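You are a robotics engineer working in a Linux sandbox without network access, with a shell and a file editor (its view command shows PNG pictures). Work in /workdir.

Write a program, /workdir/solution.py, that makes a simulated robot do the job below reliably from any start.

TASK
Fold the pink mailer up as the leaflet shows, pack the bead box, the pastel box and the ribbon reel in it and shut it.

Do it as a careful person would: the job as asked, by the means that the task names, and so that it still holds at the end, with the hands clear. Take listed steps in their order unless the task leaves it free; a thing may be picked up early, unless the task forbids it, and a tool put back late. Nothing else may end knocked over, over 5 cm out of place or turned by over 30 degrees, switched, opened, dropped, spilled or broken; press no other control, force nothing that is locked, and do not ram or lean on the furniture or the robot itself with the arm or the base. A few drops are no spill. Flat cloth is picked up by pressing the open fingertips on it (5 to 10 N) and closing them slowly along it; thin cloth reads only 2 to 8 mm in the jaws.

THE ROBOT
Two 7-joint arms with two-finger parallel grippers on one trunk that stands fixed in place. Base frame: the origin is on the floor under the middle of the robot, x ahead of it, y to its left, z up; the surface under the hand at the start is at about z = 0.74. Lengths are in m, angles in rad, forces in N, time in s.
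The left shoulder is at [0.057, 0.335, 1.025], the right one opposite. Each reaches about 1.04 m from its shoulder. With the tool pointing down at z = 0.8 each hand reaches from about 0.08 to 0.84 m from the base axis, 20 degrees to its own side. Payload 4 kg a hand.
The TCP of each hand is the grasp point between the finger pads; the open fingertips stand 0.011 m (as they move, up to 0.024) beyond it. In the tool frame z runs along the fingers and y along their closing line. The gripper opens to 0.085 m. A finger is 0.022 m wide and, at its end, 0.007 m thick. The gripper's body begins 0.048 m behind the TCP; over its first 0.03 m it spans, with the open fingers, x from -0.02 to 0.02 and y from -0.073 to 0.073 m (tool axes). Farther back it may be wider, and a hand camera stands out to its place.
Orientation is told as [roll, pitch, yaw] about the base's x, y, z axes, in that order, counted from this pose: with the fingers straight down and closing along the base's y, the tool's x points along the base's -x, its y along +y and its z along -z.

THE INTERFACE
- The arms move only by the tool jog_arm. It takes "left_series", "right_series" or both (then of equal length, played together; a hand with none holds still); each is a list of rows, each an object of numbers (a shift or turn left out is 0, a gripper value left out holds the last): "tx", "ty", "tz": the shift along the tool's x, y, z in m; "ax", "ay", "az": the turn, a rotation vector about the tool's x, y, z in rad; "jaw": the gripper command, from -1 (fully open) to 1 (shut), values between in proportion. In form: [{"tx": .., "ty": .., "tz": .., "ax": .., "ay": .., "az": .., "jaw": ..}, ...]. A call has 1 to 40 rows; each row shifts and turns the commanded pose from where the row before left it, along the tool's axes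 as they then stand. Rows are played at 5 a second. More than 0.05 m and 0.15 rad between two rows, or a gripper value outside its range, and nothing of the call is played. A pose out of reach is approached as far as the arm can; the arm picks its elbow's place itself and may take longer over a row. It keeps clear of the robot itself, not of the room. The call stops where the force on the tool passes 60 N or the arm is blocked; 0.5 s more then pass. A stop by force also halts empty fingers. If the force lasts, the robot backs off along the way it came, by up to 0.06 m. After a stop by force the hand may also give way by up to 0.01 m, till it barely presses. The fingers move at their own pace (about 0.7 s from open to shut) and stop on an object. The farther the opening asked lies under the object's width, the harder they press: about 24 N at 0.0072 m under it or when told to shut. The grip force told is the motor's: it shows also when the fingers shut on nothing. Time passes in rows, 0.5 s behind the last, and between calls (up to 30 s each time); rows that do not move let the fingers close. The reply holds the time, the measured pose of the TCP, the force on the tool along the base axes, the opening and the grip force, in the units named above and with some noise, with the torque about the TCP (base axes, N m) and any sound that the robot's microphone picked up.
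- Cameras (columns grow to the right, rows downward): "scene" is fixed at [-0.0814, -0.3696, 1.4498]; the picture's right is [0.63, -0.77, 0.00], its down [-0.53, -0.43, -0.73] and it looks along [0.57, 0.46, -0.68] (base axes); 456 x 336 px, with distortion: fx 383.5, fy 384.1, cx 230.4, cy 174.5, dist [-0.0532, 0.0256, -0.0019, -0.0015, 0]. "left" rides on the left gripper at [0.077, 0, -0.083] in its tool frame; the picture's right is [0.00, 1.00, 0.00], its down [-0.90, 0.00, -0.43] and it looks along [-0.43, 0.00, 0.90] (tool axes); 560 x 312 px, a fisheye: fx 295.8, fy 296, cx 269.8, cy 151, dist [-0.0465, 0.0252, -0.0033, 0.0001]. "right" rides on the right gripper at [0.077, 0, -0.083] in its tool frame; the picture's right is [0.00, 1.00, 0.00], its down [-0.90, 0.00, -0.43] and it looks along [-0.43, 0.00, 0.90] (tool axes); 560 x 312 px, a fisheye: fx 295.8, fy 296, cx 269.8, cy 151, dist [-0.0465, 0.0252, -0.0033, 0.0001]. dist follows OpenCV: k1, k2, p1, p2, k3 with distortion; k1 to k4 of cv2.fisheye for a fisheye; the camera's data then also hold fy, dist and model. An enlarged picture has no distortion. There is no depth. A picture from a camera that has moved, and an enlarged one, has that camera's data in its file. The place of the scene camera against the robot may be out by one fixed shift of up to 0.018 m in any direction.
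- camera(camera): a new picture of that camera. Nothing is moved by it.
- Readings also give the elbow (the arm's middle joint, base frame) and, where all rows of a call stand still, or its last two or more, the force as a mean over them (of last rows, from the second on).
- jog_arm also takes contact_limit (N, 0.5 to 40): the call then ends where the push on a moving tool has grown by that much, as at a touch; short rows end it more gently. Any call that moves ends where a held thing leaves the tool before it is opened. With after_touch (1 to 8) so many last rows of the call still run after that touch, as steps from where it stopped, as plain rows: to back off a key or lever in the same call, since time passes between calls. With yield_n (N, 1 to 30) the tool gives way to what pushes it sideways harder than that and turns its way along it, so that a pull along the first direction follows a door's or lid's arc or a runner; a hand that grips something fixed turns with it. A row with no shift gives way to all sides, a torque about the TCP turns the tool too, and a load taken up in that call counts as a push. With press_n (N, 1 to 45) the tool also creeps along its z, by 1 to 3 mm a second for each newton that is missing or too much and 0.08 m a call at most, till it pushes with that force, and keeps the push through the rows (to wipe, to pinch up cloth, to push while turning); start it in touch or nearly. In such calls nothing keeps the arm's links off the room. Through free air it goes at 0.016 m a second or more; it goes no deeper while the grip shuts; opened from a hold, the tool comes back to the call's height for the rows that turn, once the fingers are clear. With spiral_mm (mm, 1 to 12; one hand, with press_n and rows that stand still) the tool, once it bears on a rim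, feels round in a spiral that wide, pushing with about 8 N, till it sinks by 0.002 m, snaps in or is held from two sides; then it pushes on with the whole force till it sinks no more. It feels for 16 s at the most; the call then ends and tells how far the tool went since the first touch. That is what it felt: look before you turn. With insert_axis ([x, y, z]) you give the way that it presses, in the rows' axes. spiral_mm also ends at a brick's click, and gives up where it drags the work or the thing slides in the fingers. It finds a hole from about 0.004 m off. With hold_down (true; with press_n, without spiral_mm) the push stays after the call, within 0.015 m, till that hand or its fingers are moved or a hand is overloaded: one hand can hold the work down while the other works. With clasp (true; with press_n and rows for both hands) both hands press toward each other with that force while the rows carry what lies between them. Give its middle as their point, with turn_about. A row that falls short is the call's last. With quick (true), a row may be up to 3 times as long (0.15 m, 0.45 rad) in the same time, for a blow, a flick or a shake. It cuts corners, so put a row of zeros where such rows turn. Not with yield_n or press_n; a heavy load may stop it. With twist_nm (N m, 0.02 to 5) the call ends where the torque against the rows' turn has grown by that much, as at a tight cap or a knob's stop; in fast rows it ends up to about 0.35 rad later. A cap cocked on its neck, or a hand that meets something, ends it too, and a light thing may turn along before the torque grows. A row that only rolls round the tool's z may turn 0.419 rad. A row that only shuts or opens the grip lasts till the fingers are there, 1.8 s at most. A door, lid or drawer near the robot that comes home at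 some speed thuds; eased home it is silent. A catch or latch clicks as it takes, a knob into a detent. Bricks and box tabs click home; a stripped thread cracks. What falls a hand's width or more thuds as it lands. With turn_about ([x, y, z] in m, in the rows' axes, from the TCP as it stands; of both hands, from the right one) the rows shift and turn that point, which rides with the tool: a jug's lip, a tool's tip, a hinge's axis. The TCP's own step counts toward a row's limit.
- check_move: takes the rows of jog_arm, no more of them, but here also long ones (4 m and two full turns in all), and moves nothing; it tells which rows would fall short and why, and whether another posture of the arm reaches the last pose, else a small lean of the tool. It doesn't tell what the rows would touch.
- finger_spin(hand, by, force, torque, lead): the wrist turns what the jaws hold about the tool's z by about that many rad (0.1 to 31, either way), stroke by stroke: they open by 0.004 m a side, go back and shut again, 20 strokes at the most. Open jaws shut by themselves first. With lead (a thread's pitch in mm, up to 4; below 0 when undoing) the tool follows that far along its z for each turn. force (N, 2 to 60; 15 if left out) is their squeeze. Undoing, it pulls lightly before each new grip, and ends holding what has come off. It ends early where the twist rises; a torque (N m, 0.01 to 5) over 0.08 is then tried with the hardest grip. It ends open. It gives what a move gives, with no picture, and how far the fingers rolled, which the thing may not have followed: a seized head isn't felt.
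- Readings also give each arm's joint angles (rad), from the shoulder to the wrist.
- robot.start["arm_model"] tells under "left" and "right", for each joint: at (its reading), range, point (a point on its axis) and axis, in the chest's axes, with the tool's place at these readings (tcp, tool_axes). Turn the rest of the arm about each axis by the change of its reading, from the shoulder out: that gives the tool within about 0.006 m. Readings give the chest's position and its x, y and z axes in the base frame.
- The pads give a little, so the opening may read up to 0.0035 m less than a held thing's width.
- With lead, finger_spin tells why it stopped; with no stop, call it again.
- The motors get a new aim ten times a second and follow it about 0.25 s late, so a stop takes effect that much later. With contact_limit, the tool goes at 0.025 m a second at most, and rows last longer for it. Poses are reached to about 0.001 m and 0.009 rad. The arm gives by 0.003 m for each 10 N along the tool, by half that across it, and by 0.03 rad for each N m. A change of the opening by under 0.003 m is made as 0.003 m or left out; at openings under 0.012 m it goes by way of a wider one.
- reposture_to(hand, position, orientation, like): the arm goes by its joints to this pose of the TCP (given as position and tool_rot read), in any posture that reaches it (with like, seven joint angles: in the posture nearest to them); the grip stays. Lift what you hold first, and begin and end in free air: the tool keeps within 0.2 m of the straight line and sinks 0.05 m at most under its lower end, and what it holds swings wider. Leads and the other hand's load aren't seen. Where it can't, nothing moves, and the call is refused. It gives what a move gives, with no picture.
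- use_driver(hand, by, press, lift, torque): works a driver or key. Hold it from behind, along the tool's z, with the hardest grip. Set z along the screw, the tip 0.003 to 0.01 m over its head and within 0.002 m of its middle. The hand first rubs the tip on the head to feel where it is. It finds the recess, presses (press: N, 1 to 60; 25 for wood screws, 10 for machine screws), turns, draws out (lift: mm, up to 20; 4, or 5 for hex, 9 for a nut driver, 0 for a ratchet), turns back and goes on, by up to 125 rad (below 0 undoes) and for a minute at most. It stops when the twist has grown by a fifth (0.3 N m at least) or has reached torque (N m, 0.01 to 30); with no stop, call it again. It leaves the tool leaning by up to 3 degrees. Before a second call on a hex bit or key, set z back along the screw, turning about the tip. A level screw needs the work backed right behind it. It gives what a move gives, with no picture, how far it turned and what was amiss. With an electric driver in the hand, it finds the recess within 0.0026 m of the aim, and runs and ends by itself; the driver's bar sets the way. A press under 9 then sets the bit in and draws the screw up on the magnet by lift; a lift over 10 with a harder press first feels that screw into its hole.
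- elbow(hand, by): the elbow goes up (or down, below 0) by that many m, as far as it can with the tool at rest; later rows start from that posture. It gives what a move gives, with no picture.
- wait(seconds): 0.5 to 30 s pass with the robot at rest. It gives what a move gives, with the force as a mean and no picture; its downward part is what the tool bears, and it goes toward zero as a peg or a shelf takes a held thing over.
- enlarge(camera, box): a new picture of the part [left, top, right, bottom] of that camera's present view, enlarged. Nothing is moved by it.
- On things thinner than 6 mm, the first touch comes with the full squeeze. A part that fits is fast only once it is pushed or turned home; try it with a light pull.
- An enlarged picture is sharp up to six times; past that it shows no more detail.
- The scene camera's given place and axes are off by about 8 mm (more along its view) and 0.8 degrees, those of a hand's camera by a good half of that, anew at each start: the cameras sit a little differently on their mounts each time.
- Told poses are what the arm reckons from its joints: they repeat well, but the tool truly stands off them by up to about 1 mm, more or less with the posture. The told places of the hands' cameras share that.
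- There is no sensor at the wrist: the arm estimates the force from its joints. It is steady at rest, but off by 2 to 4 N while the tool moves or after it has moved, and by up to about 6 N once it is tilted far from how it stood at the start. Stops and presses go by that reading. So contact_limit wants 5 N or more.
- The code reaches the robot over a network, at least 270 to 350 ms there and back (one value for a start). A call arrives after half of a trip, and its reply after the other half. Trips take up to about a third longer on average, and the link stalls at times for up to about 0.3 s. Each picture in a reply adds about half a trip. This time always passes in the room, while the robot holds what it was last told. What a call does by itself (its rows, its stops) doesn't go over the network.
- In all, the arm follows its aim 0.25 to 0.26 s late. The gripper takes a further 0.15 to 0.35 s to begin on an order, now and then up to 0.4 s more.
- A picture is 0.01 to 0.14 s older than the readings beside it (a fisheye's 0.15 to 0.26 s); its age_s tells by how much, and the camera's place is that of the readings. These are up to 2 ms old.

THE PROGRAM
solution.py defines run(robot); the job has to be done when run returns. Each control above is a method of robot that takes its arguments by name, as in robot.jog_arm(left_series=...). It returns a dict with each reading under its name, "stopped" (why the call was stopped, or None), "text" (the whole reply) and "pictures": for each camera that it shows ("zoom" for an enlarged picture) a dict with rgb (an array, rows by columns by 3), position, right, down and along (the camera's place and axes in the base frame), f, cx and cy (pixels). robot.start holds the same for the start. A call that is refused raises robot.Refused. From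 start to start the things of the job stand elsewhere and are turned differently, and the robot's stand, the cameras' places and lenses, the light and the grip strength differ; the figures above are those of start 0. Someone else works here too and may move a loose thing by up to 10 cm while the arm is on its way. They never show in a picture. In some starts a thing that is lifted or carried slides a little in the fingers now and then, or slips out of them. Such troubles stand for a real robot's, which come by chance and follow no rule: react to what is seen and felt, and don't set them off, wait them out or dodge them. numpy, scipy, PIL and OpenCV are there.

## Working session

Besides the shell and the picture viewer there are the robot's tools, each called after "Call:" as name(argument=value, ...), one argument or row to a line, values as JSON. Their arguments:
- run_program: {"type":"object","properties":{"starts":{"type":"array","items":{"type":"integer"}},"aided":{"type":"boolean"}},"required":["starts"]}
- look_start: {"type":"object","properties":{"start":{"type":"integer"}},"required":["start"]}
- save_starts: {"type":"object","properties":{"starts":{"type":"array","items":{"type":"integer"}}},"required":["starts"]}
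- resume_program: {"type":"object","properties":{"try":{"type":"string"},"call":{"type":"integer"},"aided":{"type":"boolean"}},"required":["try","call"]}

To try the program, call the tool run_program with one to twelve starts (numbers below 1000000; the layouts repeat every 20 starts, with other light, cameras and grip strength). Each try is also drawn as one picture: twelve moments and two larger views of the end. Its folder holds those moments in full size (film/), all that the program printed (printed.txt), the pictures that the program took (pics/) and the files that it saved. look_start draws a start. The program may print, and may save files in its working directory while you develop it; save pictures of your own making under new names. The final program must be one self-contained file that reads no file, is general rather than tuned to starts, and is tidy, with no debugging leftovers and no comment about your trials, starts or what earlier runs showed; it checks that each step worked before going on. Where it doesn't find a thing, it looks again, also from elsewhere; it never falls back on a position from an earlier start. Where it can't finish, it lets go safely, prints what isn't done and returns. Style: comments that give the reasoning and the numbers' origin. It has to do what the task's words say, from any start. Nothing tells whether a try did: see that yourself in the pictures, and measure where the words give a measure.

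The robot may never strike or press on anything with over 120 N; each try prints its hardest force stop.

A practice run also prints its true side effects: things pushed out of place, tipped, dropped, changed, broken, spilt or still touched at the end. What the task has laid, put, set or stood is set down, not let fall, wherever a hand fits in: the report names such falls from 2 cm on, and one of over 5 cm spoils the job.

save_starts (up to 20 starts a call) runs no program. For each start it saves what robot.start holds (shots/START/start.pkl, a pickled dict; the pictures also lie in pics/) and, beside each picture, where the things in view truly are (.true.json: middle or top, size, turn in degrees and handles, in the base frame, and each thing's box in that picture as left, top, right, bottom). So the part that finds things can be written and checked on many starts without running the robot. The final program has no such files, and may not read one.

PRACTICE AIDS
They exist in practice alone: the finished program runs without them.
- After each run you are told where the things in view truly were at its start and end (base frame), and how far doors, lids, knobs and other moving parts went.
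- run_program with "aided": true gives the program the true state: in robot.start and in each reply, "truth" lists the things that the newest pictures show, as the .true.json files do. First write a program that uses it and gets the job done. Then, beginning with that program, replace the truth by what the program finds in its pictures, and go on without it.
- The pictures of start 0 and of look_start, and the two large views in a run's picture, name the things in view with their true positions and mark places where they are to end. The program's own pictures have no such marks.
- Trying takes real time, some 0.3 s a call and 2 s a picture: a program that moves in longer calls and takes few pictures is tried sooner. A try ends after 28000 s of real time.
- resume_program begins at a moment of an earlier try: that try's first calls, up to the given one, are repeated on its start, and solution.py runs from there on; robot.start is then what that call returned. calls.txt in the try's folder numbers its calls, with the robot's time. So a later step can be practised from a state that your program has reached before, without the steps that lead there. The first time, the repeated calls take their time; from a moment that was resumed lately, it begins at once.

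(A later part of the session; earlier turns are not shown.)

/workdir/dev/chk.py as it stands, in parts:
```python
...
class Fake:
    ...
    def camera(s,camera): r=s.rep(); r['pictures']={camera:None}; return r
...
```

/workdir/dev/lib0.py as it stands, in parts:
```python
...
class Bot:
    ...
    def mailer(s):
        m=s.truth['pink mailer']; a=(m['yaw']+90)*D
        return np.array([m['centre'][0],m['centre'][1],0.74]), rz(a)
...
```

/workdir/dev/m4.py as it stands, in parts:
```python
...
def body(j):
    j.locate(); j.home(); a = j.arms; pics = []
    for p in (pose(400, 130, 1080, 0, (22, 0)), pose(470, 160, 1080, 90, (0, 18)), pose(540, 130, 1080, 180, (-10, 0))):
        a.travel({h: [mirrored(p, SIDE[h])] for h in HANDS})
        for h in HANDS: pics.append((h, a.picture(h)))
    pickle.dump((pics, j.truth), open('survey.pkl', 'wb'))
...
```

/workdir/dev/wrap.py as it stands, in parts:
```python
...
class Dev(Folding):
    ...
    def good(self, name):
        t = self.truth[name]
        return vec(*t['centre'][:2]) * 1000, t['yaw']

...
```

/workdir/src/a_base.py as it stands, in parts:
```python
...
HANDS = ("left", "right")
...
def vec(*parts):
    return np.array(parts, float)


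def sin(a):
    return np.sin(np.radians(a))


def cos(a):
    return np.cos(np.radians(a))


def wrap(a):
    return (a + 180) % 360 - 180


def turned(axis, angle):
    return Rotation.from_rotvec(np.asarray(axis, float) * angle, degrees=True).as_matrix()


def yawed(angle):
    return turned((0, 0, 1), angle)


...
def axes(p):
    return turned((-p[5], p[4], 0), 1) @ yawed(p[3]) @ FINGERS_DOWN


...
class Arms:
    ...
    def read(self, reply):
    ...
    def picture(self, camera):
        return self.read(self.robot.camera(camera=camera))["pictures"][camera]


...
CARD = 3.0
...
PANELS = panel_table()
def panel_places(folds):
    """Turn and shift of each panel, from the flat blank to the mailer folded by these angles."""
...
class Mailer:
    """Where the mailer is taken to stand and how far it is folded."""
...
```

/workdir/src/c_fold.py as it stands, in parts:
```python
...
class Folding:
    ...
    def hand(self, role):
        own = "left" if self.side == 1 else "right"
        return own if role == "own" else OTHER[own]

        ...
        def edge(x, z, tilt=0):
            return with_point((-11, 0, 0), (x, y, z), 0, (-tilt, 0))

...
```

View /workdir/dev/a.png

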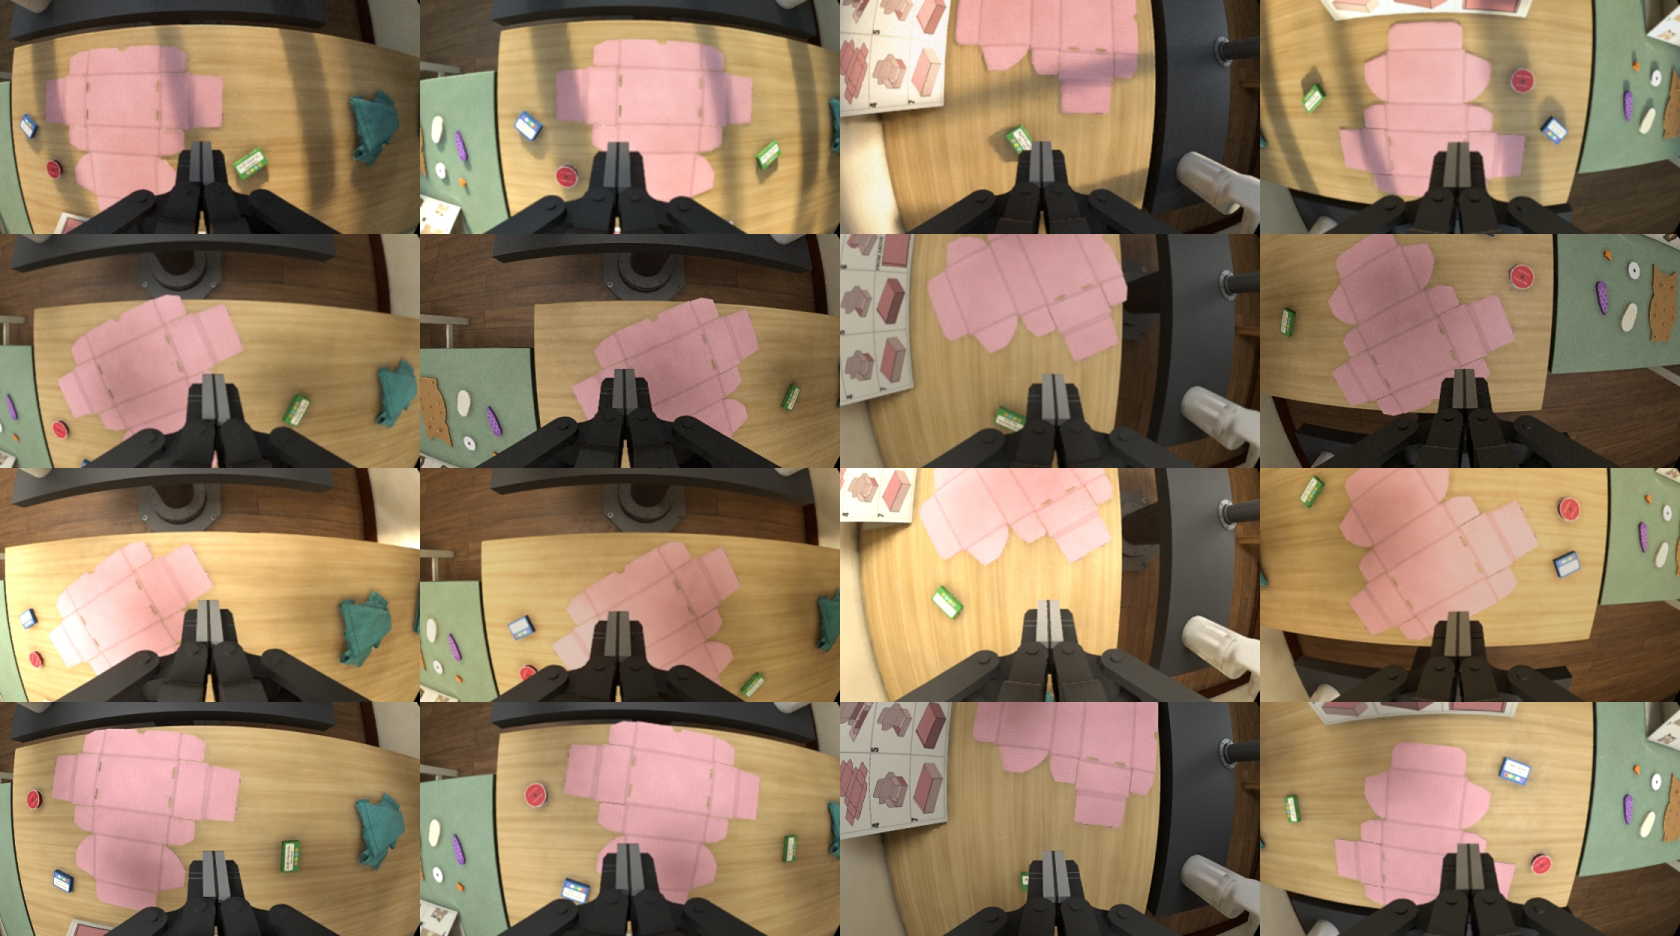

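```bash
cd /workdir; cat > src/b_see.py <<'E'


# ---------------------------------------------------------------------------------------------
# Seeing
#
# Things are found by fitting their known shape to the line where their colour gives way to the
# table's wood. A shape is a list of closed rings of points that together cover its body.
# ---------------------------------------------------------------------------------------------

def ring(corners, spacing=7):
    """A closed outline with points every few mm."""
    corners = np.asarray(corners, float)
    return np.vstack([np.linspace(a, b, int(np.linalg.norm(b - a) / spacing) + 1, endpoint=False)
                      for a, b in zip(corners, np.roll(corners, -1, axis=0))])


def at_height(points, z):
    return np.concatenate([points, np.full(points.shape[:-1] + (1,), float(z))], axis=-1)


PANEL_RINGS = [(name, at_height(ring(panel[3]), z)) for name, panel in PANELS.items() for z in (0, CARD)]


def mailer_shape(box):
    places = panel_places(box.folds)
    turn, shift = yawed(box.yaw), vec(box.x, box.y, box.table)
    return [(points @ places[name][0].T + places[name][1]) @ turn.T + shift for name, points in PANEL_RINGS]


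class View:
    """A picture of a hand camera, taken with shut fingers, and its colours.

    Colours are judged by hue in the plane of log(red/green) and log(blue/green), which shade and
    exposure change little: wood lies near -62 degrees there, the pink card near 0.
    """

    def __init__(self, picture, mount):
        self.picture, self.mount = picture, mount
        self.eye = 1000 * np.asarray(picture["position"], float)
        self.axes = np.array([picture["right"], picture["down"], picture["along"]], float)
        rgb = cv2.GaussianBlur(np.asarray(picture["rgb"], np.float32), (0, 0), 0.7) + 6
        u, v = np.log(rgb[..., 0] / rgb[..., 1]), np.log(rgb[..., 2] / rgb[..., 1])
        hue, strength, self.bright = np.degrees(np.arctan2(v, u)), np.hypot(u, v), rgb.mean(axis=2)
        rows, columns = np.indices(hue.shape)
        aside, down = np.abs(columns - picture["cx"]) / picture["f"], (rows - picture["cy"]) / picture["f"]
        self.free = down < np.interp(aside, (0.13, 0.16, 0.3, 0.62), (0.07, 0.26, 0.29, 0.6))
        lit = self.free & (self.bright > 30)
        # The line between pink and wood is put midway between the two as this picture shows them.
        pinkness = u * sin(35) + v * cos(35)
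        for _ in range(2):
            wood = lit & (pinkness < 0) & (hue > -90) & (strength > 0.12)
            pink = lit & (pinkness > 0) & (hue < 35) & (u > np.where(self.bright > 225, 0.04, 0.13)) & (u < 0.75)
            if wood.sum() > 3000 and pink.sum() > 3000:
                pinkness -= np.clip((np.median(pinkness[wood]) + np.median(pinkness[pink])) / 2, -0.05, 0.05)
        self.wood = wood
        self.colour = {"pink": pink,
                       "red": lit & (np.abs(hue) < 30) & (u > 0.5),
                       "green": lit & (hue < -105) & (hue > -165) & (strength > 0.3),
                       "blue": lit & (hue > 95) & (hue < 160) & (strength > 0.2)}
        # For each colour a measure that passes through zero on the way from it to wood.
        self.border = {"pink": pinkness, "red": pinkness, "green": 0.01 - u, "blue": v - u + 0.12}

    def pixels(self, points):
        """The fisheye's projection, with the camera's place on its mount corrected."""
        p = self.picture
        local = ((points - self.eye) @ self.axes.T - self.mount[:3]) @ turned(self.mount[3:], 1)
        off = np.hypot(local[..., 0], local[..., 1]) + 1e-9
        angle = np.minimum(np.arctan2(off, local[..., 2]), 1.3)
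        radius = angle * (1 + sum(k * angle ** (2 * i + 2) for i, k in enumerate(p["dist"])))
        return local[..., :2] * (radius / off)[..., None] * (p["f"], p["fy"]) + (p["cx"], p["cy"])

    @staticmethod
    def sample(image, pixels, outside=0.0):
        return ndimage.map_coordinates(image.astype(np.float32), [pixels[..., 1], pixels[..., 0]], order=1, cval=outside)

    def silhouette(self, shape):
        mask = np.zeros(self.wood.shape, np.uint8)
        for points in shape:
            cv2.fillPoly(mask, [np.round(self.pixels(points) * 16).astype(np.int32)], 1, shift=4)
        return mask.astype(bool)

    def match(self, shape, body, border, reach):
        """Pairs the points on a shape's silhouette with the nearest border between body and wood."""
        covered = self.silhouette(shape)
        rings = [self.pixels(points) for points in shape]
        at = np.vstack(rings)
        along = np.vstack([np.roll(r, -1, axis=0) - np.roll(r, 1, axis=0) for r in rings])
        out = along[:, ::-1] * (1, -1) / (np.linalg.norm(along, axis=1, keepdims=True) + 1e-9)
        out[self.sample(covered, at + 2 * out) > 0.5] *= -1

        def across(image, steps, outside=0.0):
            return self.sample(image, at[:, None] + out[:, None] * steps[..., None], outside)

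        exposed = across(covered, vec(1.5, 3, 6), 1.0).max(axis=1) < 0.5
        steps = np.arange(-reach, reach + 0.1, 0.5)
        profile = across(border, steps)
        inner, outer = profile[:, :-1], profile[:, 1:]
        crossing = steps[:-1] + 0.5 * inner / np.maximum(inner - outer, 1e-9)
        true = (inner > 0) & (outer <= 0) & (across(body, steps[:-1] - 3) > 0.5) & (across(self.wood, steps[:-1] + 4) > 0.5)
        nearest = np.argmin(np.where(true, np.abs(crossing), np.inf), axis=1)
        found = np.flatnonzero(exposed & true.any(axis=1))
        return found, out[found], at[found] + out[found] * crossing[found, nearest[found], None]


def fit_outline(views, colour, shape_of, guess, spread, reaches=(14, 7, 3)):
    """Adjusts a shape's parameters to the pictures. Returns them and how many points came to fit."""
    values, spread = np.array(guess, float), np.asarray(spread, float)
    for reach in reaches:
        shape = shape_of(values)
        pairs = [v.match(shape, v.colour["pink"] if colour == "pink" else v.free & ~v.wood, v.border[colour], reach)
                 for v in views]

        def misfit(values):
            points = np.vstack(shape_of(values))
            return np.concatenate([((v.pixels(points[found]) - border) * out).sum(axis=1)
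                                   for v, (found, out, border) in zip(views, pairs)])

        def cost(values):
            # Stray pairs count less and less; neighbouring points do not err independently.
            off, scale = misfit(values), reach / 4
            return np.r_[np.sign(off) * scale * np.sqrt(np.log1p((off / scale) ** 2)) / 1.5, (values - guess) / spread]

        values = optimize.least_squares(cost, values, x_scale=spread, max_nfev=8).x
    return values, int((np.abs(misfit(values)) < 1.5).sum())


class TableMap:
    """The table top as several views show it, in squares of 4 mm."""

    CELL = 4.0

    def __init__(self, views, table):
        self.views, self.table = views, table
        self.points = np.stack(np.meshgrid(np.arange(80, 960, self.CELL), np.arange(-680, 680, self.CELL), indexing="ij"), -1)

    def share(self, image_of, z=0):
        """The mean of an image over the views that see each square, at a height above the table."""
        total = seen = 0
        for view in self.views:
            pixels = view.pixels(at_height(self.points, self.table + z))
            weight = view.sample(view.free, pixels)
            total, seen = total + weight * view.sample(image_of(view), pixels), seen + weight
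        return total / np.maximum(seen, 0.5)

    def cells(self, points):
        return (np.asarray(points)[..., :2] - self.points[0, 0]) / self.CELL

    def look_up(self, grid, points):
        return View.sample(grid, self.cells(points)[..., ::-1])

    def find_blank(self):
        """Place and turn of the flat blank where it covers most pink and least else."""
        evidence = self.share(lambda v: 2.0 * v.colour["pink"] - 1).astype(np.float32)
        best = (-np.inf,)
        for yaw in range(-180, 180, 4):
            stamp = np.zeros((151, 151), np.float32)
            for points in mailer_shape(Mailer(0, 0, yaw, 0))[::2]:
                cv2.fillPoly(stamp, [np.round(points[:, 1::-1] / self.CELL + 75).astype(np.int32)], 1)
            score = cv2.filter2D(evidence, -1, stamp / stamp.sum(), borderType=cv2.BORDER_CONSTANT)
            best = max(best, (score.max(), *self.points.reshape(-1, 2)[score.argmax()], yaw))
        return best
E
cat > dev/lib.py <<'E'
import sys,glob
exec(''.join(open(f).read() for f in sorted(glob.glob('/workdir/src/[a-y]_*.py'))))
np.set_printoptions(precision=1,suppress=True,linewidth=170)
E
cat > dev/t5.py <<'E'
exec(open('/workdir/dev/lib.py').read())
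import pickle,time
ims=[]
for s in (3,4,8,9,15,34):
    pics,T=pickle.load(open(f'runs/034_start{s}/survey.pkl','rb'))
    t=time.time(); mounts={h:np.zeros(6) for h in HANDS}
    views=[View(p,mounts[h]) for h,p in pics]; M=TableMap(views,740); b=M.find_blank(); t1=time.time()
    def shape(v):
        mounts['left'][:],mounts['right'][:]=v[4:10],v[10:16]
        return mailer_shape(Mailer(*v[:4]))
    v,n=fit_outline(views,'pink',shape,np.r_[b[1:],740,np.zeros(12)],[30,30,10,1.5]+[4,4,4,.4,.4,.4]*2); shape(v)
    m=T['pink mailer']
    print(s,np.array(b),v[:4],'true',np.array(m['centre'][:2])*1e3,wrap(m['yaw']+90),n,v[4:10],v[10:],f'{t1-t:.1f} {time.time()-t1:.1f}')
    for vw in views:
        q,n=fit_outline([vw],'pink',lambda x:mailer_shape(Mailer(*x,v[3])),v[:3],[10,10,5]); print('   ',q-v[:3],n,end='')
    print()
    im=np.dstack([M.share(lambda w:w.picture['rgb'][...,c]) for c in (2,1,0)])
    cl=np.dstack([M.share(lambda w:w.colour['blue'])+M.share(lambda w:w.colour['pink'])*.5,M.share(lambda w:w.colour['green'])+M.share(lambda w:w.wood)*.5,M.share(lambda w:w.colour['red'])+M.share(lambda w:w.wood)*.5])*255
    ims.append(np.hstack([im,cl.clip(0,255)])[::-1].astype(np.uint8))
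cv2.imwrite('dev/a.png',np.hstack([np.vstack(ims[:3]),np.vstack(ims[3:])]))
E
python3 dev/t5.py
```

```text
3 [  0.9 368.  -48.    0. ] [367.8 -46.8  -1.1 739.4] true [367. -47.] -1.0 1901 [ 3.2 -1.8 -0.3 -0.1  0.3  0.3] [ 1.7 -0.4 10.2 -0.5 -0.2  0.2] 0.6 0.6
    [-0.3  1.7 -0.1] 343    [-0.2 -1.   0.1] 346    [-0.4  3.1 -0.1] 278    [-0.1 -0.9 -0.1] 326    [ 0.6  1.2 -0.1] 337    [ 0.4 -0.8  0.1] 387
4 [  1. 444. -16.  24.] [444.6 -15.2  23.3 739.6] true [444. -15.] 23.0 1792 [-3.  -2.1  9.7 -0.5  0.1 -0.1] [-1.9  0.8  0.7 -0.3  0.2  0.3] 0.7 0.6
    [-0.9  1.6 -0.1] 270    [ 0.1 -1.   0.2] 302    [-0.6  1.9 -0.1] 314    [ 0.2 -1.1  0.1] 270    [ 0.7  0.9 -0.2] 340    [ 0.3 -0.9  0.1] 375
8 [  0.7 480.  -72.   32. ] [479.9 -71.9  30.  739.8] true [481. -72.] 30.0 1499 [-2.1  1.6  3.4 -0.5 -0.2  0.4] [ 0.7 -0.8  5.1 -0.6  0.2  0.1] 0.6 0.7
    [-1.3  2.3 -0. ] 177    [ 0.  -0.4  0.1] 296    [-0.3  1.1 -0.2] 293    [ 0.1 -0.7  0. ] 277    [ 1.1  0.8 -0. ] 167    [ 0.4 -0.8  0.1] 364
9 [  1. 452.  80. 116.] [453.2  80.1 117.4 739.8] true [453.  80.] 117.0 1986 [ 0.8  2.8  7.1  0.3 -0.3  0.1] [-2.5  1.3  2.7  0.3  0.1 -0.7] 0.6 0.7
    [-0.3  0.8  0.1] 370    [-1.2 -1.2 -0.2] 390    [0.3 0.8 0.1] 358    [-0.8 -2.1 -0.2] 201    [ 0.6  0.6 -0. ] 343    [ 0.6 -1.4 -0.1] 370
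15 [  1. 324. -24.  -8.] [326.5 -24.6  -7.  740.8] true [326. -25.] -7.0 1820 [-3.2 -5.   5.6 -0.2  0.1 -0.2] [-4.3 -0.  10.6 -0.1  0.5 -0.4] 0.6 0.6
    [-0.4  1.5 -0. ] 350    [-0.4 -1.1 -0. ] 331    [0.4 1.1 0.1] 268    [ 0.1 -1.1 -0.1] 303    [0.4 1.2 0. ] 300    [ 0.7 -1.  -0. ] 318
34 [   0.9  404.  -156.    12. ] [ 405.2 -157.    14.   739.2] true [ 405. -157.] 14.0 2007 [-0.2  5.3  2.4  0.   0.2 -0.1] [-2.1  2.1  4.2  0.2 -0.1 -1. ] 0.6 0.6
    [-0.7  2.1 -0.2] 382    [-0.4 -0.7  0.1] 339    [-0.5  2.2 -0.1] 218    [ 0.4 -1.3  0.1] 380    [ 1.   1.9 -0.2] 402    [ 0.4 -0.4  0. ] 389
```

View /workdir/dev/a.png

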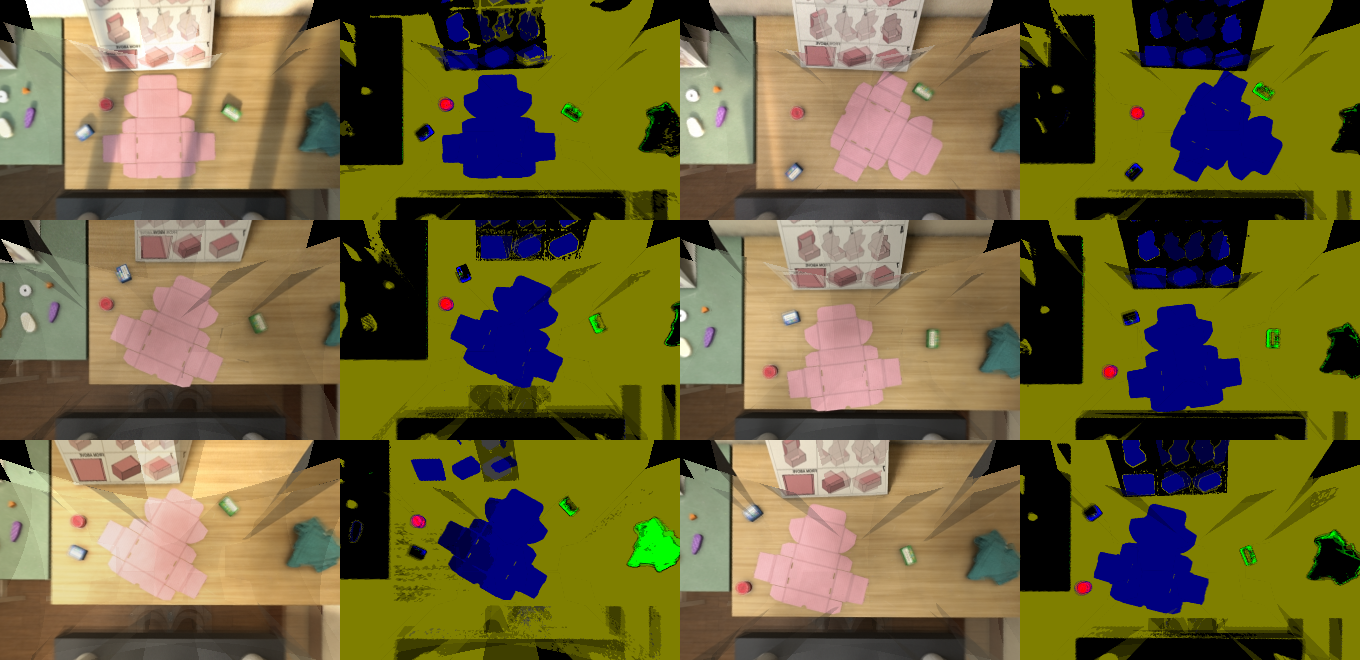

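```bash
cd /workdir; python3 - <<'E'
s=open('src/b_see.py').read()
a=s.index('class View:'); b=s.index('    def pixels(self, points):')
s=s[:a]+'''def chroma(picture):
    """log(red/green), log(blue/green) and brightness; shade and exposure change the first two little."""
    rgb = cv2.GaussianBlur(np.asarray(picture["rgb"], np.float32), (0, 0), 0.7) + 6
    return np.log(rgb[..., 0] / rgb[..., 1]), np.log(rgb[..., 2] / rgb[..., 1]), rgb.mean(axis=2)


class Camera:
    """What is learnt about a hand camera: its shift and turn on the mount, and its colour cast."""

    def __init__(self):
        self.mount = np.zeros(6)
        self.cast = 0.0

    def balance(self, pictures):
        """In white light the card's top shows 3 % more blue than green."""
        u, v, bright = np.concatenate([chroma(p) for p in pictures], axis=1)
        pink = (bright > 70) & (u > 0.12) & (np.abs(v) < 0.7 * u)
        if pink.sum() > 2000:
            self.cast = float(np.median(v[pink])) - 0.03


class View:
    """A picture of a hand camera, taken with shut fingers, and its colours.

    In the plane of the two log ratios wood lies toward -62 degrees and the card toward 0, its
    walls down to -20, since the table lights them.
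    """

    def __init__(self, picture, camera):
        self.picture, self.mount = picture, camera.mount
        self.eye = 1000 * np.asarray(picture["position"], float)
        self.axes = np.array([picture["right"], picture["down"], picture["along"]], float)
        u, v, self.bright = chroma(picture)
        u, v = u + 0.25 * camera.cast, v - camera.cast
        hue, strength = np.degrees(np.arctan2(v, u)), np.hypot(u, v)
        rows, columns = np.indices(hue.shape)
        aside, down = np.abs(columns - picture["cx"]) / picture["f"], (rows - picture["cy"]) / picture["f"]
        self.free = down < np.interp(aside, (0.13, 0.16, 0.3, 0.62), (0.07, 0.2, 0.27, 0.52))
        lit = self.free & (self.bright > 30)
        glare = self.bright > 220
        self.wood = lit & (hue < -36) & (hue > np.where(glare, -100, -82)) & (strength > np.where(glare, 0.08, 0.14))
        self.colour = {"pink": lit & (hue >= -36) & (hue < 75) & (u > np.where(glare, 0.01, 0.13)) & (v < 0.2) & (u < 0.75),
                       "red": lit & (np.abs(hue) < 30) & (u > 0.5),
                       "green": lit & (hue < -105) & (hue > -160) & (strength > 0.3),
                       "blue": lit & (hue > 95) & (hue < 160) & (strength > 0.2)}
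        # For each colour a measure that passes through zero on the way from it to wood.
        pinkness = u * sin(36) + v * cos(36)
        self.border = {"pink": pinkness, "red": pinkness, "green": 0.01 - u, "blue": v - u + 0.12}

'''+s[b:]
open('src/b_see.py','w').write(s)
E
cat > dev/t5.py <<'E'
exec(open('/workdir/dev/lib.py').read())
import pickle,time
ims=[]; R=[]
for s in (3,4,8,9,15,34):
    pics,T=pickle.load(open(f'runs/034_start{s}/survey.pkl','rb'))
    cams={h:Camera() for h in HANDS}
    for h in HANDS: cams[h].balance([p for k,p in pics if k==h])
    views=[View(p,cams[h]) for h,p in pics]; M=TableMap(views,740); b=M.find_blank(); t1=time.time()
    def shape(v):
        cams['left'].mount[:],cams['right'].mount[:]=v[4:10],v[10:16]
        return mailer_shape(Mailer(*v[:4]))
    v,n=fit_outline(views,'pink',shape,np.r_[b[1:],740,np.zeros(12)],[30,30,10,.1]+[4,4,1,.4,.4,.4]*2); sh=shape(v)
    m=T['pink mailer']
    print(s,np.array(b),v[:4],'true',np.array(m['centre'][:2])*1e3,wrap(m['yaw']+90),n,v[4:10],v[10:],[round(c.cast,2) for c in cams.values()])
    P=np.vstack(sh); L=np.vstack([p for n,p in PANEL_RINGS])
    for vw in views:
        f,o,bd=vw.match(sh,vw.colour['pink'],vw.border['pink'],4)
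        r=((bd-vw.pixels(P[f]))*o).sum(1); d=np.linalg.norm(P[f]-vw.eye,axis=1)/296
        R.append(np.c_[L[f],r,r*d,np.full(len(f),s)])
    im=np.dstack([M.share(lambda w:w.picture['rgb'][...,c]) for c in (2,1,0)])
    W=M.share(lambda w:w.wood&(w.bright>0.45*np.percentile(w.bright[w.wood],80)))
    cl=np.dstack([M.share(lambda w:w.colour['blue'],15)+M.share(lambda w:w.colour['pink'])*.5,M.share(lambda w:w.colour['green'],15)+W*.5,M.share(lambda w:w.colour['red'],15)+W*.5])*255
    ims.append(cl.clip(0,255)[::-1].astype(np.uint8))
R=np.vstack(R); print([round(R[R[:,5]==s,3].mean(),2) for s in (3,4,8,9,15,34)])
out=np.zeros((440,640,3),np.uint8)
key=np.round(np.c_[R[:,0],np.abs(R[:,1])]/22)
for k in np.unique(key,axis=0):
    m=(key==k).all(1)
    if m.sum()>25: cv2.putText(out,f'{np.median(R[m,4]):.1f}',(int(R[m,0].mean()*1.4+190),int(400-np.abs(R[m,1]).mean()*1.6)),0,.36,(255,255,255))
cv2.imwrite('dev/a.png',np.hstack([np.vstack([np.hstack(ims[:3]),np.hstack(ims[3:])]),out]))
E
python3 dev/t5.py
```

```text
3 [  0.9 368.  -48.    0. ] [367.8 -46.3  -1.2 740.1] true [367. -47.] -1.0 1830 [ 3.1 -1.5  0.2 -0.1  0.3  0.3] [-0.1 -2.8  7.9 -0.9  0.   0.2] [-0.06, -0.05]
4 [  1. 444. -16.  24.] [444.6 -16.   23.3 740.1] true [444. -15.] 23.0 1682 [-2.  -3.   7.5 -0.6  0.  -0.1] [-1.9  1.3  1.8 -0.3  0.2  0.3] [-0.03, -0.03]
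8 [  0.7 480.  -72.   32. ] [479.9 -72.5  29.9 740.1] true [481. -72.] 30.0 1434 [-2.6  1.3  0.8 -0.6 -0.2  0.4] [ 2.2 -2.7  6.1 -0.9  0.   0.2] [-0.08, -0.13]
9 [  1. 452.  80. 116.] [453.3  80.1 117.4 740.1] true [453.  80.] 117.0 1858 [ 1.6  2.2  6.7  0.2 -0.4  0. ] [-3.   1.8  3.   0.4  0.2 -0.7] [0.01, 0.01]
15 [  1. 324. -24.  -8.] [326.4 -24.2  -7.  740.1] true [326. -25.] -7.0 1728 [-3.  -4.9  5.7 -0.2  0.1 -0.2] [-5.2 -2.2  9.4 -0.4  0.6 -0.4] [-0.01, -0.02]
34 [   0.9  404.  -156.    12. ] [ 405.2 -157.1   14.   740. ] true [ 405. -157.] 14.0 1921 [-0.2  5.5  1.4  0.   0.2 -0.1] [-2.3  1.   3.7  0.1 -0.1 -1. ] [-0.03, -0.03]
[np.float64(0.42), np.float64(0.44), np.float64(0.35), np.float64(0.5), np.float64(0.49), np.float64(0.4)]
```

View /workdir/dev/a.png

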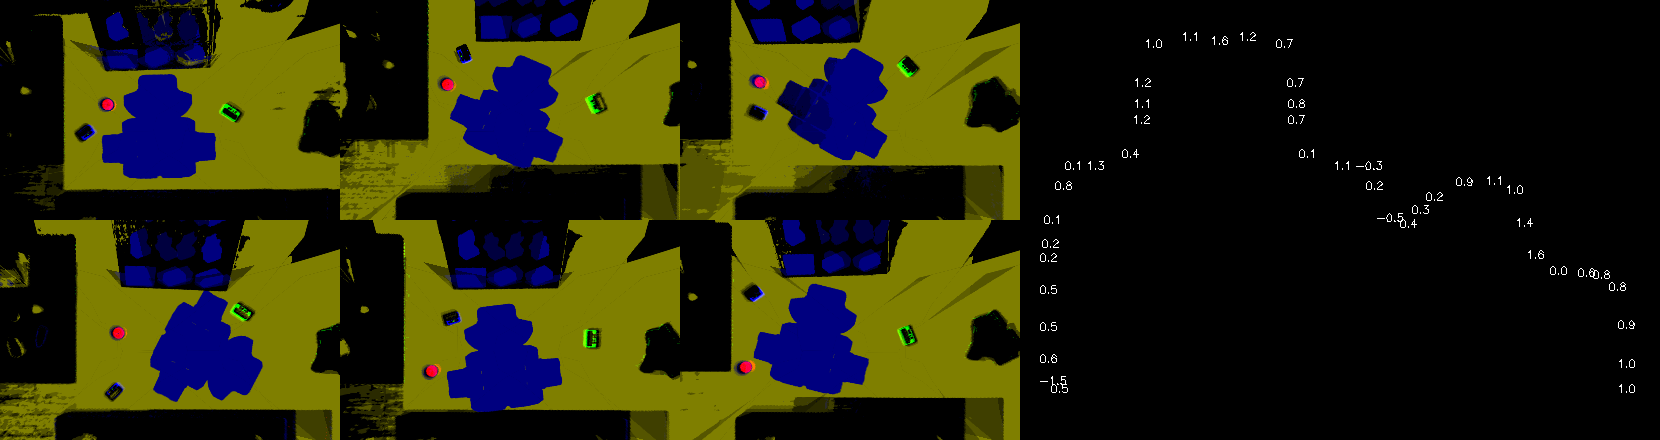

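```bash
cd /workdir; sed -i 's/out\[found\] \* crossing\[found, nearest\[found\], None\]/out[found] * (crossing[found, nearest[found], None] - BLEED)/' src/b_see.py; cat > dev/t6.py <<'E'
exec(open('/workdir/dev/lib.py').read())
import pickle,time
D=[]
for s in (3,4,8,9,15,34):
    pics,T=pickle.load(open(f'runs/034_start{s}/survey.pkl','rb'))
    cams={h:Camera() for h in HANDS}
    for h in HANDS: cams[h].balance([p for k,p in pics if k==h])
    views=[View(p,cams[h]) for h,p in pics]; M=TableMap(views,740); D.append((cams,views,M.find_blank()))
for BLEED in (0,.5,.8,1.1):
  o=[]
  for cams,views,b in D:
    def shape(v):
        cams['left'].mount[:],cams['right'].mount[:]=v[4:10],v[10:16]
        return mailer_shape(Mailer(*v[:4]))
    v,n=fit_outline(views,'pink',shape,np.r_[b[1:],740,np.zeros(12)],[30,30,10,.5]+[4,4,4,.4,.4,.4]*2); sh=shape(v); P=np.vstack(sh); r=[]
    for vw in views:
        f,u,bd=vw.match(sh,vw.colour['pink'],vw.border['pink'],4); r+=list(((bd-vw.pixels(P[f]))*u).sum(1))
    e=[fit_outline([vw],'pink',lambda x:mailer_shape(Mailer(*x,v[3])),v[:3],[10,10,5])[0]-v[:3] for vw in views]
    o.append((v[3]-740,v[6],v[12],np.mean(r),np.median(np.abs(r)),np.abs(e)[:,:2].max()))
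  print(BLEED,np.array(o).mean(0).round(2).tolist(),np.array(o)[:,1:3].ravel(),np.array(o)[:,3].round(2).tolist())
E
python3 dev/t6.py
```

```text
0 [-0.02, 4.55, 6.53, 0.31, 0.52, 2.63] [-0.   9.9  9.7  1.9  1.1  7.6  8.   3.5  6.4 11.8  2.1  4.5] [0.32, 0.3, 0.24, 0.38, 0.29, 0.34]
0.5 [-0.04, 2.65, 4.26, 0.12, 0.42, 1.49] [-2.1  7.5  7.8 -0.6 -0.1  5.   5.7  1.7  4.5  9.8  0.1  2.1] [0.14, 0.12, 0.06, 0.19, 0.09, 0.12]
0.8 [-0.03, 1.57, 2.91, -0.0, 0.41, 1.05] [-3.1  6.1  6.4 -2.1 -0.7  3.5  4.2  0.8  3.2  8.5 -0.5  0.6] [0.02, 0.01, -0.06, 0.07, -0.03, -0.01]
1.1 [-0.02, 0.47, 1.51, -0.12, 0.43, 0.88] [-4.4  4.7  5.3 -3.6 -1.3  1.9  2.8 -0.2  1.8  7.2 -1.4 -0.9] [-0.11, -0.11, -0.17, -0.05, -0.16, -0.15]
```

```bash
cd /workdir; cp src/c_fold.py dev/c_fold_033.py; python3 - <<'E'
s=open('src/b_see.py').read()
s=s.replace('''def ring(corners''','''# The border found between a bright colour and wood lies this many pixels outside the true edge.
BLEED = 0.9


def ring(corners''')
s=s.replace('''def chroma(picture):''','''class Good:
    """A thing to pack: its colour and size, where it lies, and how it goes into the mailer."""

    def __init__(self, name, colour, length, width, berth, lean=0, tilt=0, round_=False):
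        self.name, self.colour, self.length, self.width, self.round = name, colour, length, width, round_
        self.berth, self.lean, self.tilt = berth, lean, tilt
        self.height = 18
        self.place, self.yaw = None, 0
        self.radius = width / 2 if round_ else np.hypot(length, width) / 2

    def shape(self, x, y, yaw, floor):
        """The jaws close across the width; at yaw 0 that is along y, as for a hand."""
        if self.round:
            corners = [(cos(a), sin(a)) for a in range(0, 360, 10)]
        else:
            corners = [(1, 1), (-1, 1), (-1, -1), (1, -1)]
        outline = ring(np.array(corners) * (self.length / 2, self.width / 2), 4)
        return [at_height(outline, z) @ yawed(yaw).T + (x, y, floor) for z in np.linspace(0, self.height, 4)]


def chroma(picture):''')
s=s.replace('''    def match(self, shape''','''    def body(self, colour):
        """The goods bear white labels and have dark sides, so all that is not wood may be part of one."""
        return self.colour["pink"] if colour == "pink" else self.free & ~self.wood

    def agreement(self, shape, colour):
        """Pixels of a thing's colour under a shape, less those of wood."""
        covered = self.silhouette(shape)
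        return int(self.body(colour)[covered].sum()) - int(self.wood[covered].sum())

    def match(self, shape''')
s=s.replace('''v.match(shape, v.colour["pink"] if colour == "pink" else v.free & ~v.wood, v.border[colour], reach)
                 for v in views]''','''v.match(shape, v.body(colour), v.border[colour], reach) for v in views]''')
s+='''
    def find_bench(self):
        """Finds the table's near and right edges and the leaflet's foot as steps in the map."""
        # The floor is wood too, but less than half as bright.
        wood = self.share(lambda v: v.wood & (v.bright > 0.45 * np.percentile(v.bright[v.wood], 80)) if v.wood.any() else v.wood)
        top = np.minimum(wood + self.share(lambda v: v.colour["pink"]), 1)
        xs, ys = self.points[:, 0, 0], self.points[0, :, 1]

        def squared(grid, yaw):
            return self.look_up(grid, self.points @ yawed(yaw)[:2, :2].T)

        def rise(profile, at, allowed, cells):
            step = ndimage.correlate1d(profile, np.r_[-np.ones(cells), np.ones(cells)] / cells, axis=0, mode="nearest")
            step = np.where(allowed, step, -1)
            index = np.unravel_index(step.argmax(), step.shape)
            return step.max(), at[index[0]] - self.CELL / 2, index

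        ahead = (ys > -300) & (ys < 400)
        _, near, yaw = max((*rise(squared(top, a)[:, ahead].mean(axis=1), xs, (xs > 110) & (xs < 460), 3)[:2], a)
                           for a in np.arange(-10, 10.1, 0.5))
        along = (xs > near + 100) & (xs < near + 450)
        right = rise(squared(top, yaw)[along].mean(axis=0), ys, ys < -150, 15)[1]
        # The leaflet is 420 mm wide. It leans away, so in the map nothing of it lies before its foot.
        strips = ndimage.uniform_filter1d(squared(wood, yaw), int(420 / self.CELL), axis=1)
        allowed = (xs > near + 380)[:, None] & (xs < near + 580)[:, None] & (np.abs(ys) < 300)
        _, foot, index = rise(-strips, xs, allowed, 5)
        return Bench(yaw, near, right, foot, ys[index[1]])

    def find_colour(self, colour, allowed, z=15):
        """The middle of the strongest patch of a colour, 60 mm across, and the share of it there."""
        share = self.share(lambda v: v.colour[colour], z) * allowed
        patches = ndimage.uniform_filter(share, 15)
        peak = self.points.reshape(-1, 2)[patches.argmax()]
        weight = share * (np.linalg.norm(self.points - peak, axis=-1) < 55) + 1e-12
        return np.average(self.points.reshape(-1, 2), axis=0, weights=weight.ravel()), patches.max()


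class Bench:
    """The free part of the table, in axes turned to its edges."""

    def __init__(self, yaw, near, right, foot, leaflet):
        self.yaw, self.near, self.right, self.foot, self.leaflet = yaw, near, right, foot, leaflet

    def squared(self, points):
        return np.moveaxis(np.asarray(points)[..., :2] @ yawed(self.yaw)[:2, :2], -1, 0)

    def inside(self, points):
        """How far points lie inside the table's edges. Its left part, past y = 520, is used by others."""
        x, y = self.squared(points)
        return np.minimum.reduce([x - self.near, y - self.right, 520 - y, self.foot + 130 - x])

    def from_leaflet(self, points):
        x, y = self.squared(points)
        return np.maximum(self.foot - x, np.abs(y - self.leaflet) - 210)


def find_good(good, views, table, allowed_of):
    """Updates where a good lies on the table; tells whether it was seen."""
    chart = TableMap(views, table)
    place, share = chart.find_colour(good.colour, allowed_of(chart.points))
    if share < 0.02:
        return False
    view = max(views, key=lambda v: v.sample(v.free, v.pixels(ring(vec(*place, table) + 45 * np.array(
        [(1, 0, 0), (0, 1, 0), (-1, 0, 0), (0, -1, 0)])))).mean() / np.linalg.norm(v.eye[:2] - place + 1e-3) ** 0.1)

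    def shape_of(values):
        return good.shape(*values, table)

    # The label may be off the middle, so place and turn are first tried out over the whole patch.
    guess = vec(*place, 0)
    for step, turn in ((10, 20), (4, 7)):
        turns = [0] if good.round else range(0, 180, 20) if step == 10 else (-turn, 0, turn)
        guess = max((guess + (step * i, step * k, a) for i in (-1, 0, 1) for k in (-1, 0, 1) for a in turns),
                    key=lambda values: view.agreement(shape_of(values), good.colour))
    values, _ = fit_outline([view], good.colour, shape_of, guess, (6, 6, 10), (6, 3))
    good.place, good.yaw = values[:2], values[2]
    good.fit = view.agreement(shape_of(values), good.colour) / max((view.silhouette(shape_of(values)) & view.free).sum(), 1)
    return good.fit > 0.6
'''
open('src/b_see.py','w').write(s)
E
cat > dev/t5.py <<'E'
exec(open('/workdir/dev/lib.py').read())
import pickle,time
for s in (3,4,8,9,15,34):
    pics,T=pickle.load(open(f'runs/034_start{s}/survey.pkl','rb'))
    cams={h:Camera() for h in HANDS}
    for h in HANDS: cams[h].balance([p for k,p in pics if k==h])
    views=[View(p,cams[h]) for h,p in pics]; M=TableMap(views,740); b=M.find_blank(); t1=time.time()
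    def shape(v):
        cams['left'].mount[:],cams['right'].mount[:]=v[4:10],v[10:16]
        return mailer_shape(Mailer(*v[:4]))
    v,n=fit_outline(views,'pink',shape,np.r_[b[1:],740,np.zeros(12)],[30,30,10,.5]+[4,4,4,.4,.4,.4]*2); sh=shape(v)
    B=M.find_bench(); L=T.get('mailer leaflet')
    print(s,vars(B),L and (np.array(B.squared(np.array(L['centre'])*1e3))-(96.5,0),L['yaw']+90))
    for g,off in ((Good('bead box','blue',56,42,0),0),(Good('ribbon reel','red',50,50,0,round_=True),0),(Good('pastel box','green',40,70,0),90)):
        t=time.time(); ok=find_good(g,views,v[3],lambda p:(B.inside(p)>0)&(B.from_leaflet(p)>0))
        print('   ',g.name,ok,g.place-np.array(T[g.name]['centre'][:2])*1e3,0 if g.round else round((g.yaw-T[g.name]['yaw']-off+90)%180-90,1),round(g.fit,2),round(time.time()-t,1),end='')
    print()
E
python3 dev/t5.py
```

```text
3 {'yaw': np.float64(0.0), 'near': np.float64(198.0), 'right': np.float64(-430.0), 'foot': np.float64(682.0), 'leaflet': np.float64(-60.0)} (array([680.5, -53. ]), -2.0)
    bead box True [-0.2  0.4] -0.1 0.98 0.1    ribbon reel True [-0.8  0.4] 0 0.96 0.1    pastel box True [0.7 0.2] -0.3 0.94 0.1
4 {'yaw': np.float64(0.0), 'near': np.float64(298.0), 'right': np.float64(-330.0), 'foot': np.float64(794.0), 'leaflet': np.float64(72.0)} None
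    bead box True [ 2.1 -0.6] 0.5 0.93 0.1    ribbon reel True [ 0.2 -1.5] 0 0.91 0.1    pastel box False [ 1.  -0.6] -0.1 0.52 0.1
8 {'yaw': np.float64(0.0), 'near': np.float64(298.0), 'right': np.float64(-482.0), 'foot': np.float64(786.0), 'leaflet': np.float64(-176.0)} None
    bead box True [-0.6 -3.1] -1.0 0.85 0.1    ribbon reel True [ 0.5 -1.5] 0 0.93 0.1    pastel box True [ 0.2 -0.9] 2.5 0.96 0.1
9 {'yaw': np.float64(0.0), 'near': np.float64(198.0), 'right': np.float64(-378.0), 'foot': np.float64(682.0), 'leaflet': np.float64(20.0)} (array([678.5,  17. ]), 2.0)
    bead box True [-0.3 -1.3] 0.3 0.67 0.1    ribbon reel True [ 0.2 -2.1] 0 0.91 0.1    pastel box False [ 0.3 -0. ] -0.6 0.44 0.1
15 {'yaw': np.float64(0.0), 'near': np.float64(198.0), 'right': np.float64(-430.0), 'foot': np.float64(682.0), 'leaflet': np.float64(-20.0)} (array([681.5, -22. ]), -1.0)
    bead box True [-1.1  0.8] 0.6 0.96 0.1    ribbon reel True [ 0.5 -0.8] 0 0.8 0.1    pastel box True [-2.2  0.9] -0.7 0.87 0.1
34 {'yaw': np.float64(0.0), 'near': np.float64(246.0), 'right': np.float64(-482.0), 'foot': np.float64(734.0), 'leaflet': np.float64(-72.0)} (array([732.5, -66. ]), -2.0)
    bead box True [ 1.1 -0.6] 1.5 0.89 0.2    ribbon reel True [ 0.2 -1.6] 0 0.84 0.2    pastel box True [-0.8  1.4] 0.2 0.9 0.1
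```

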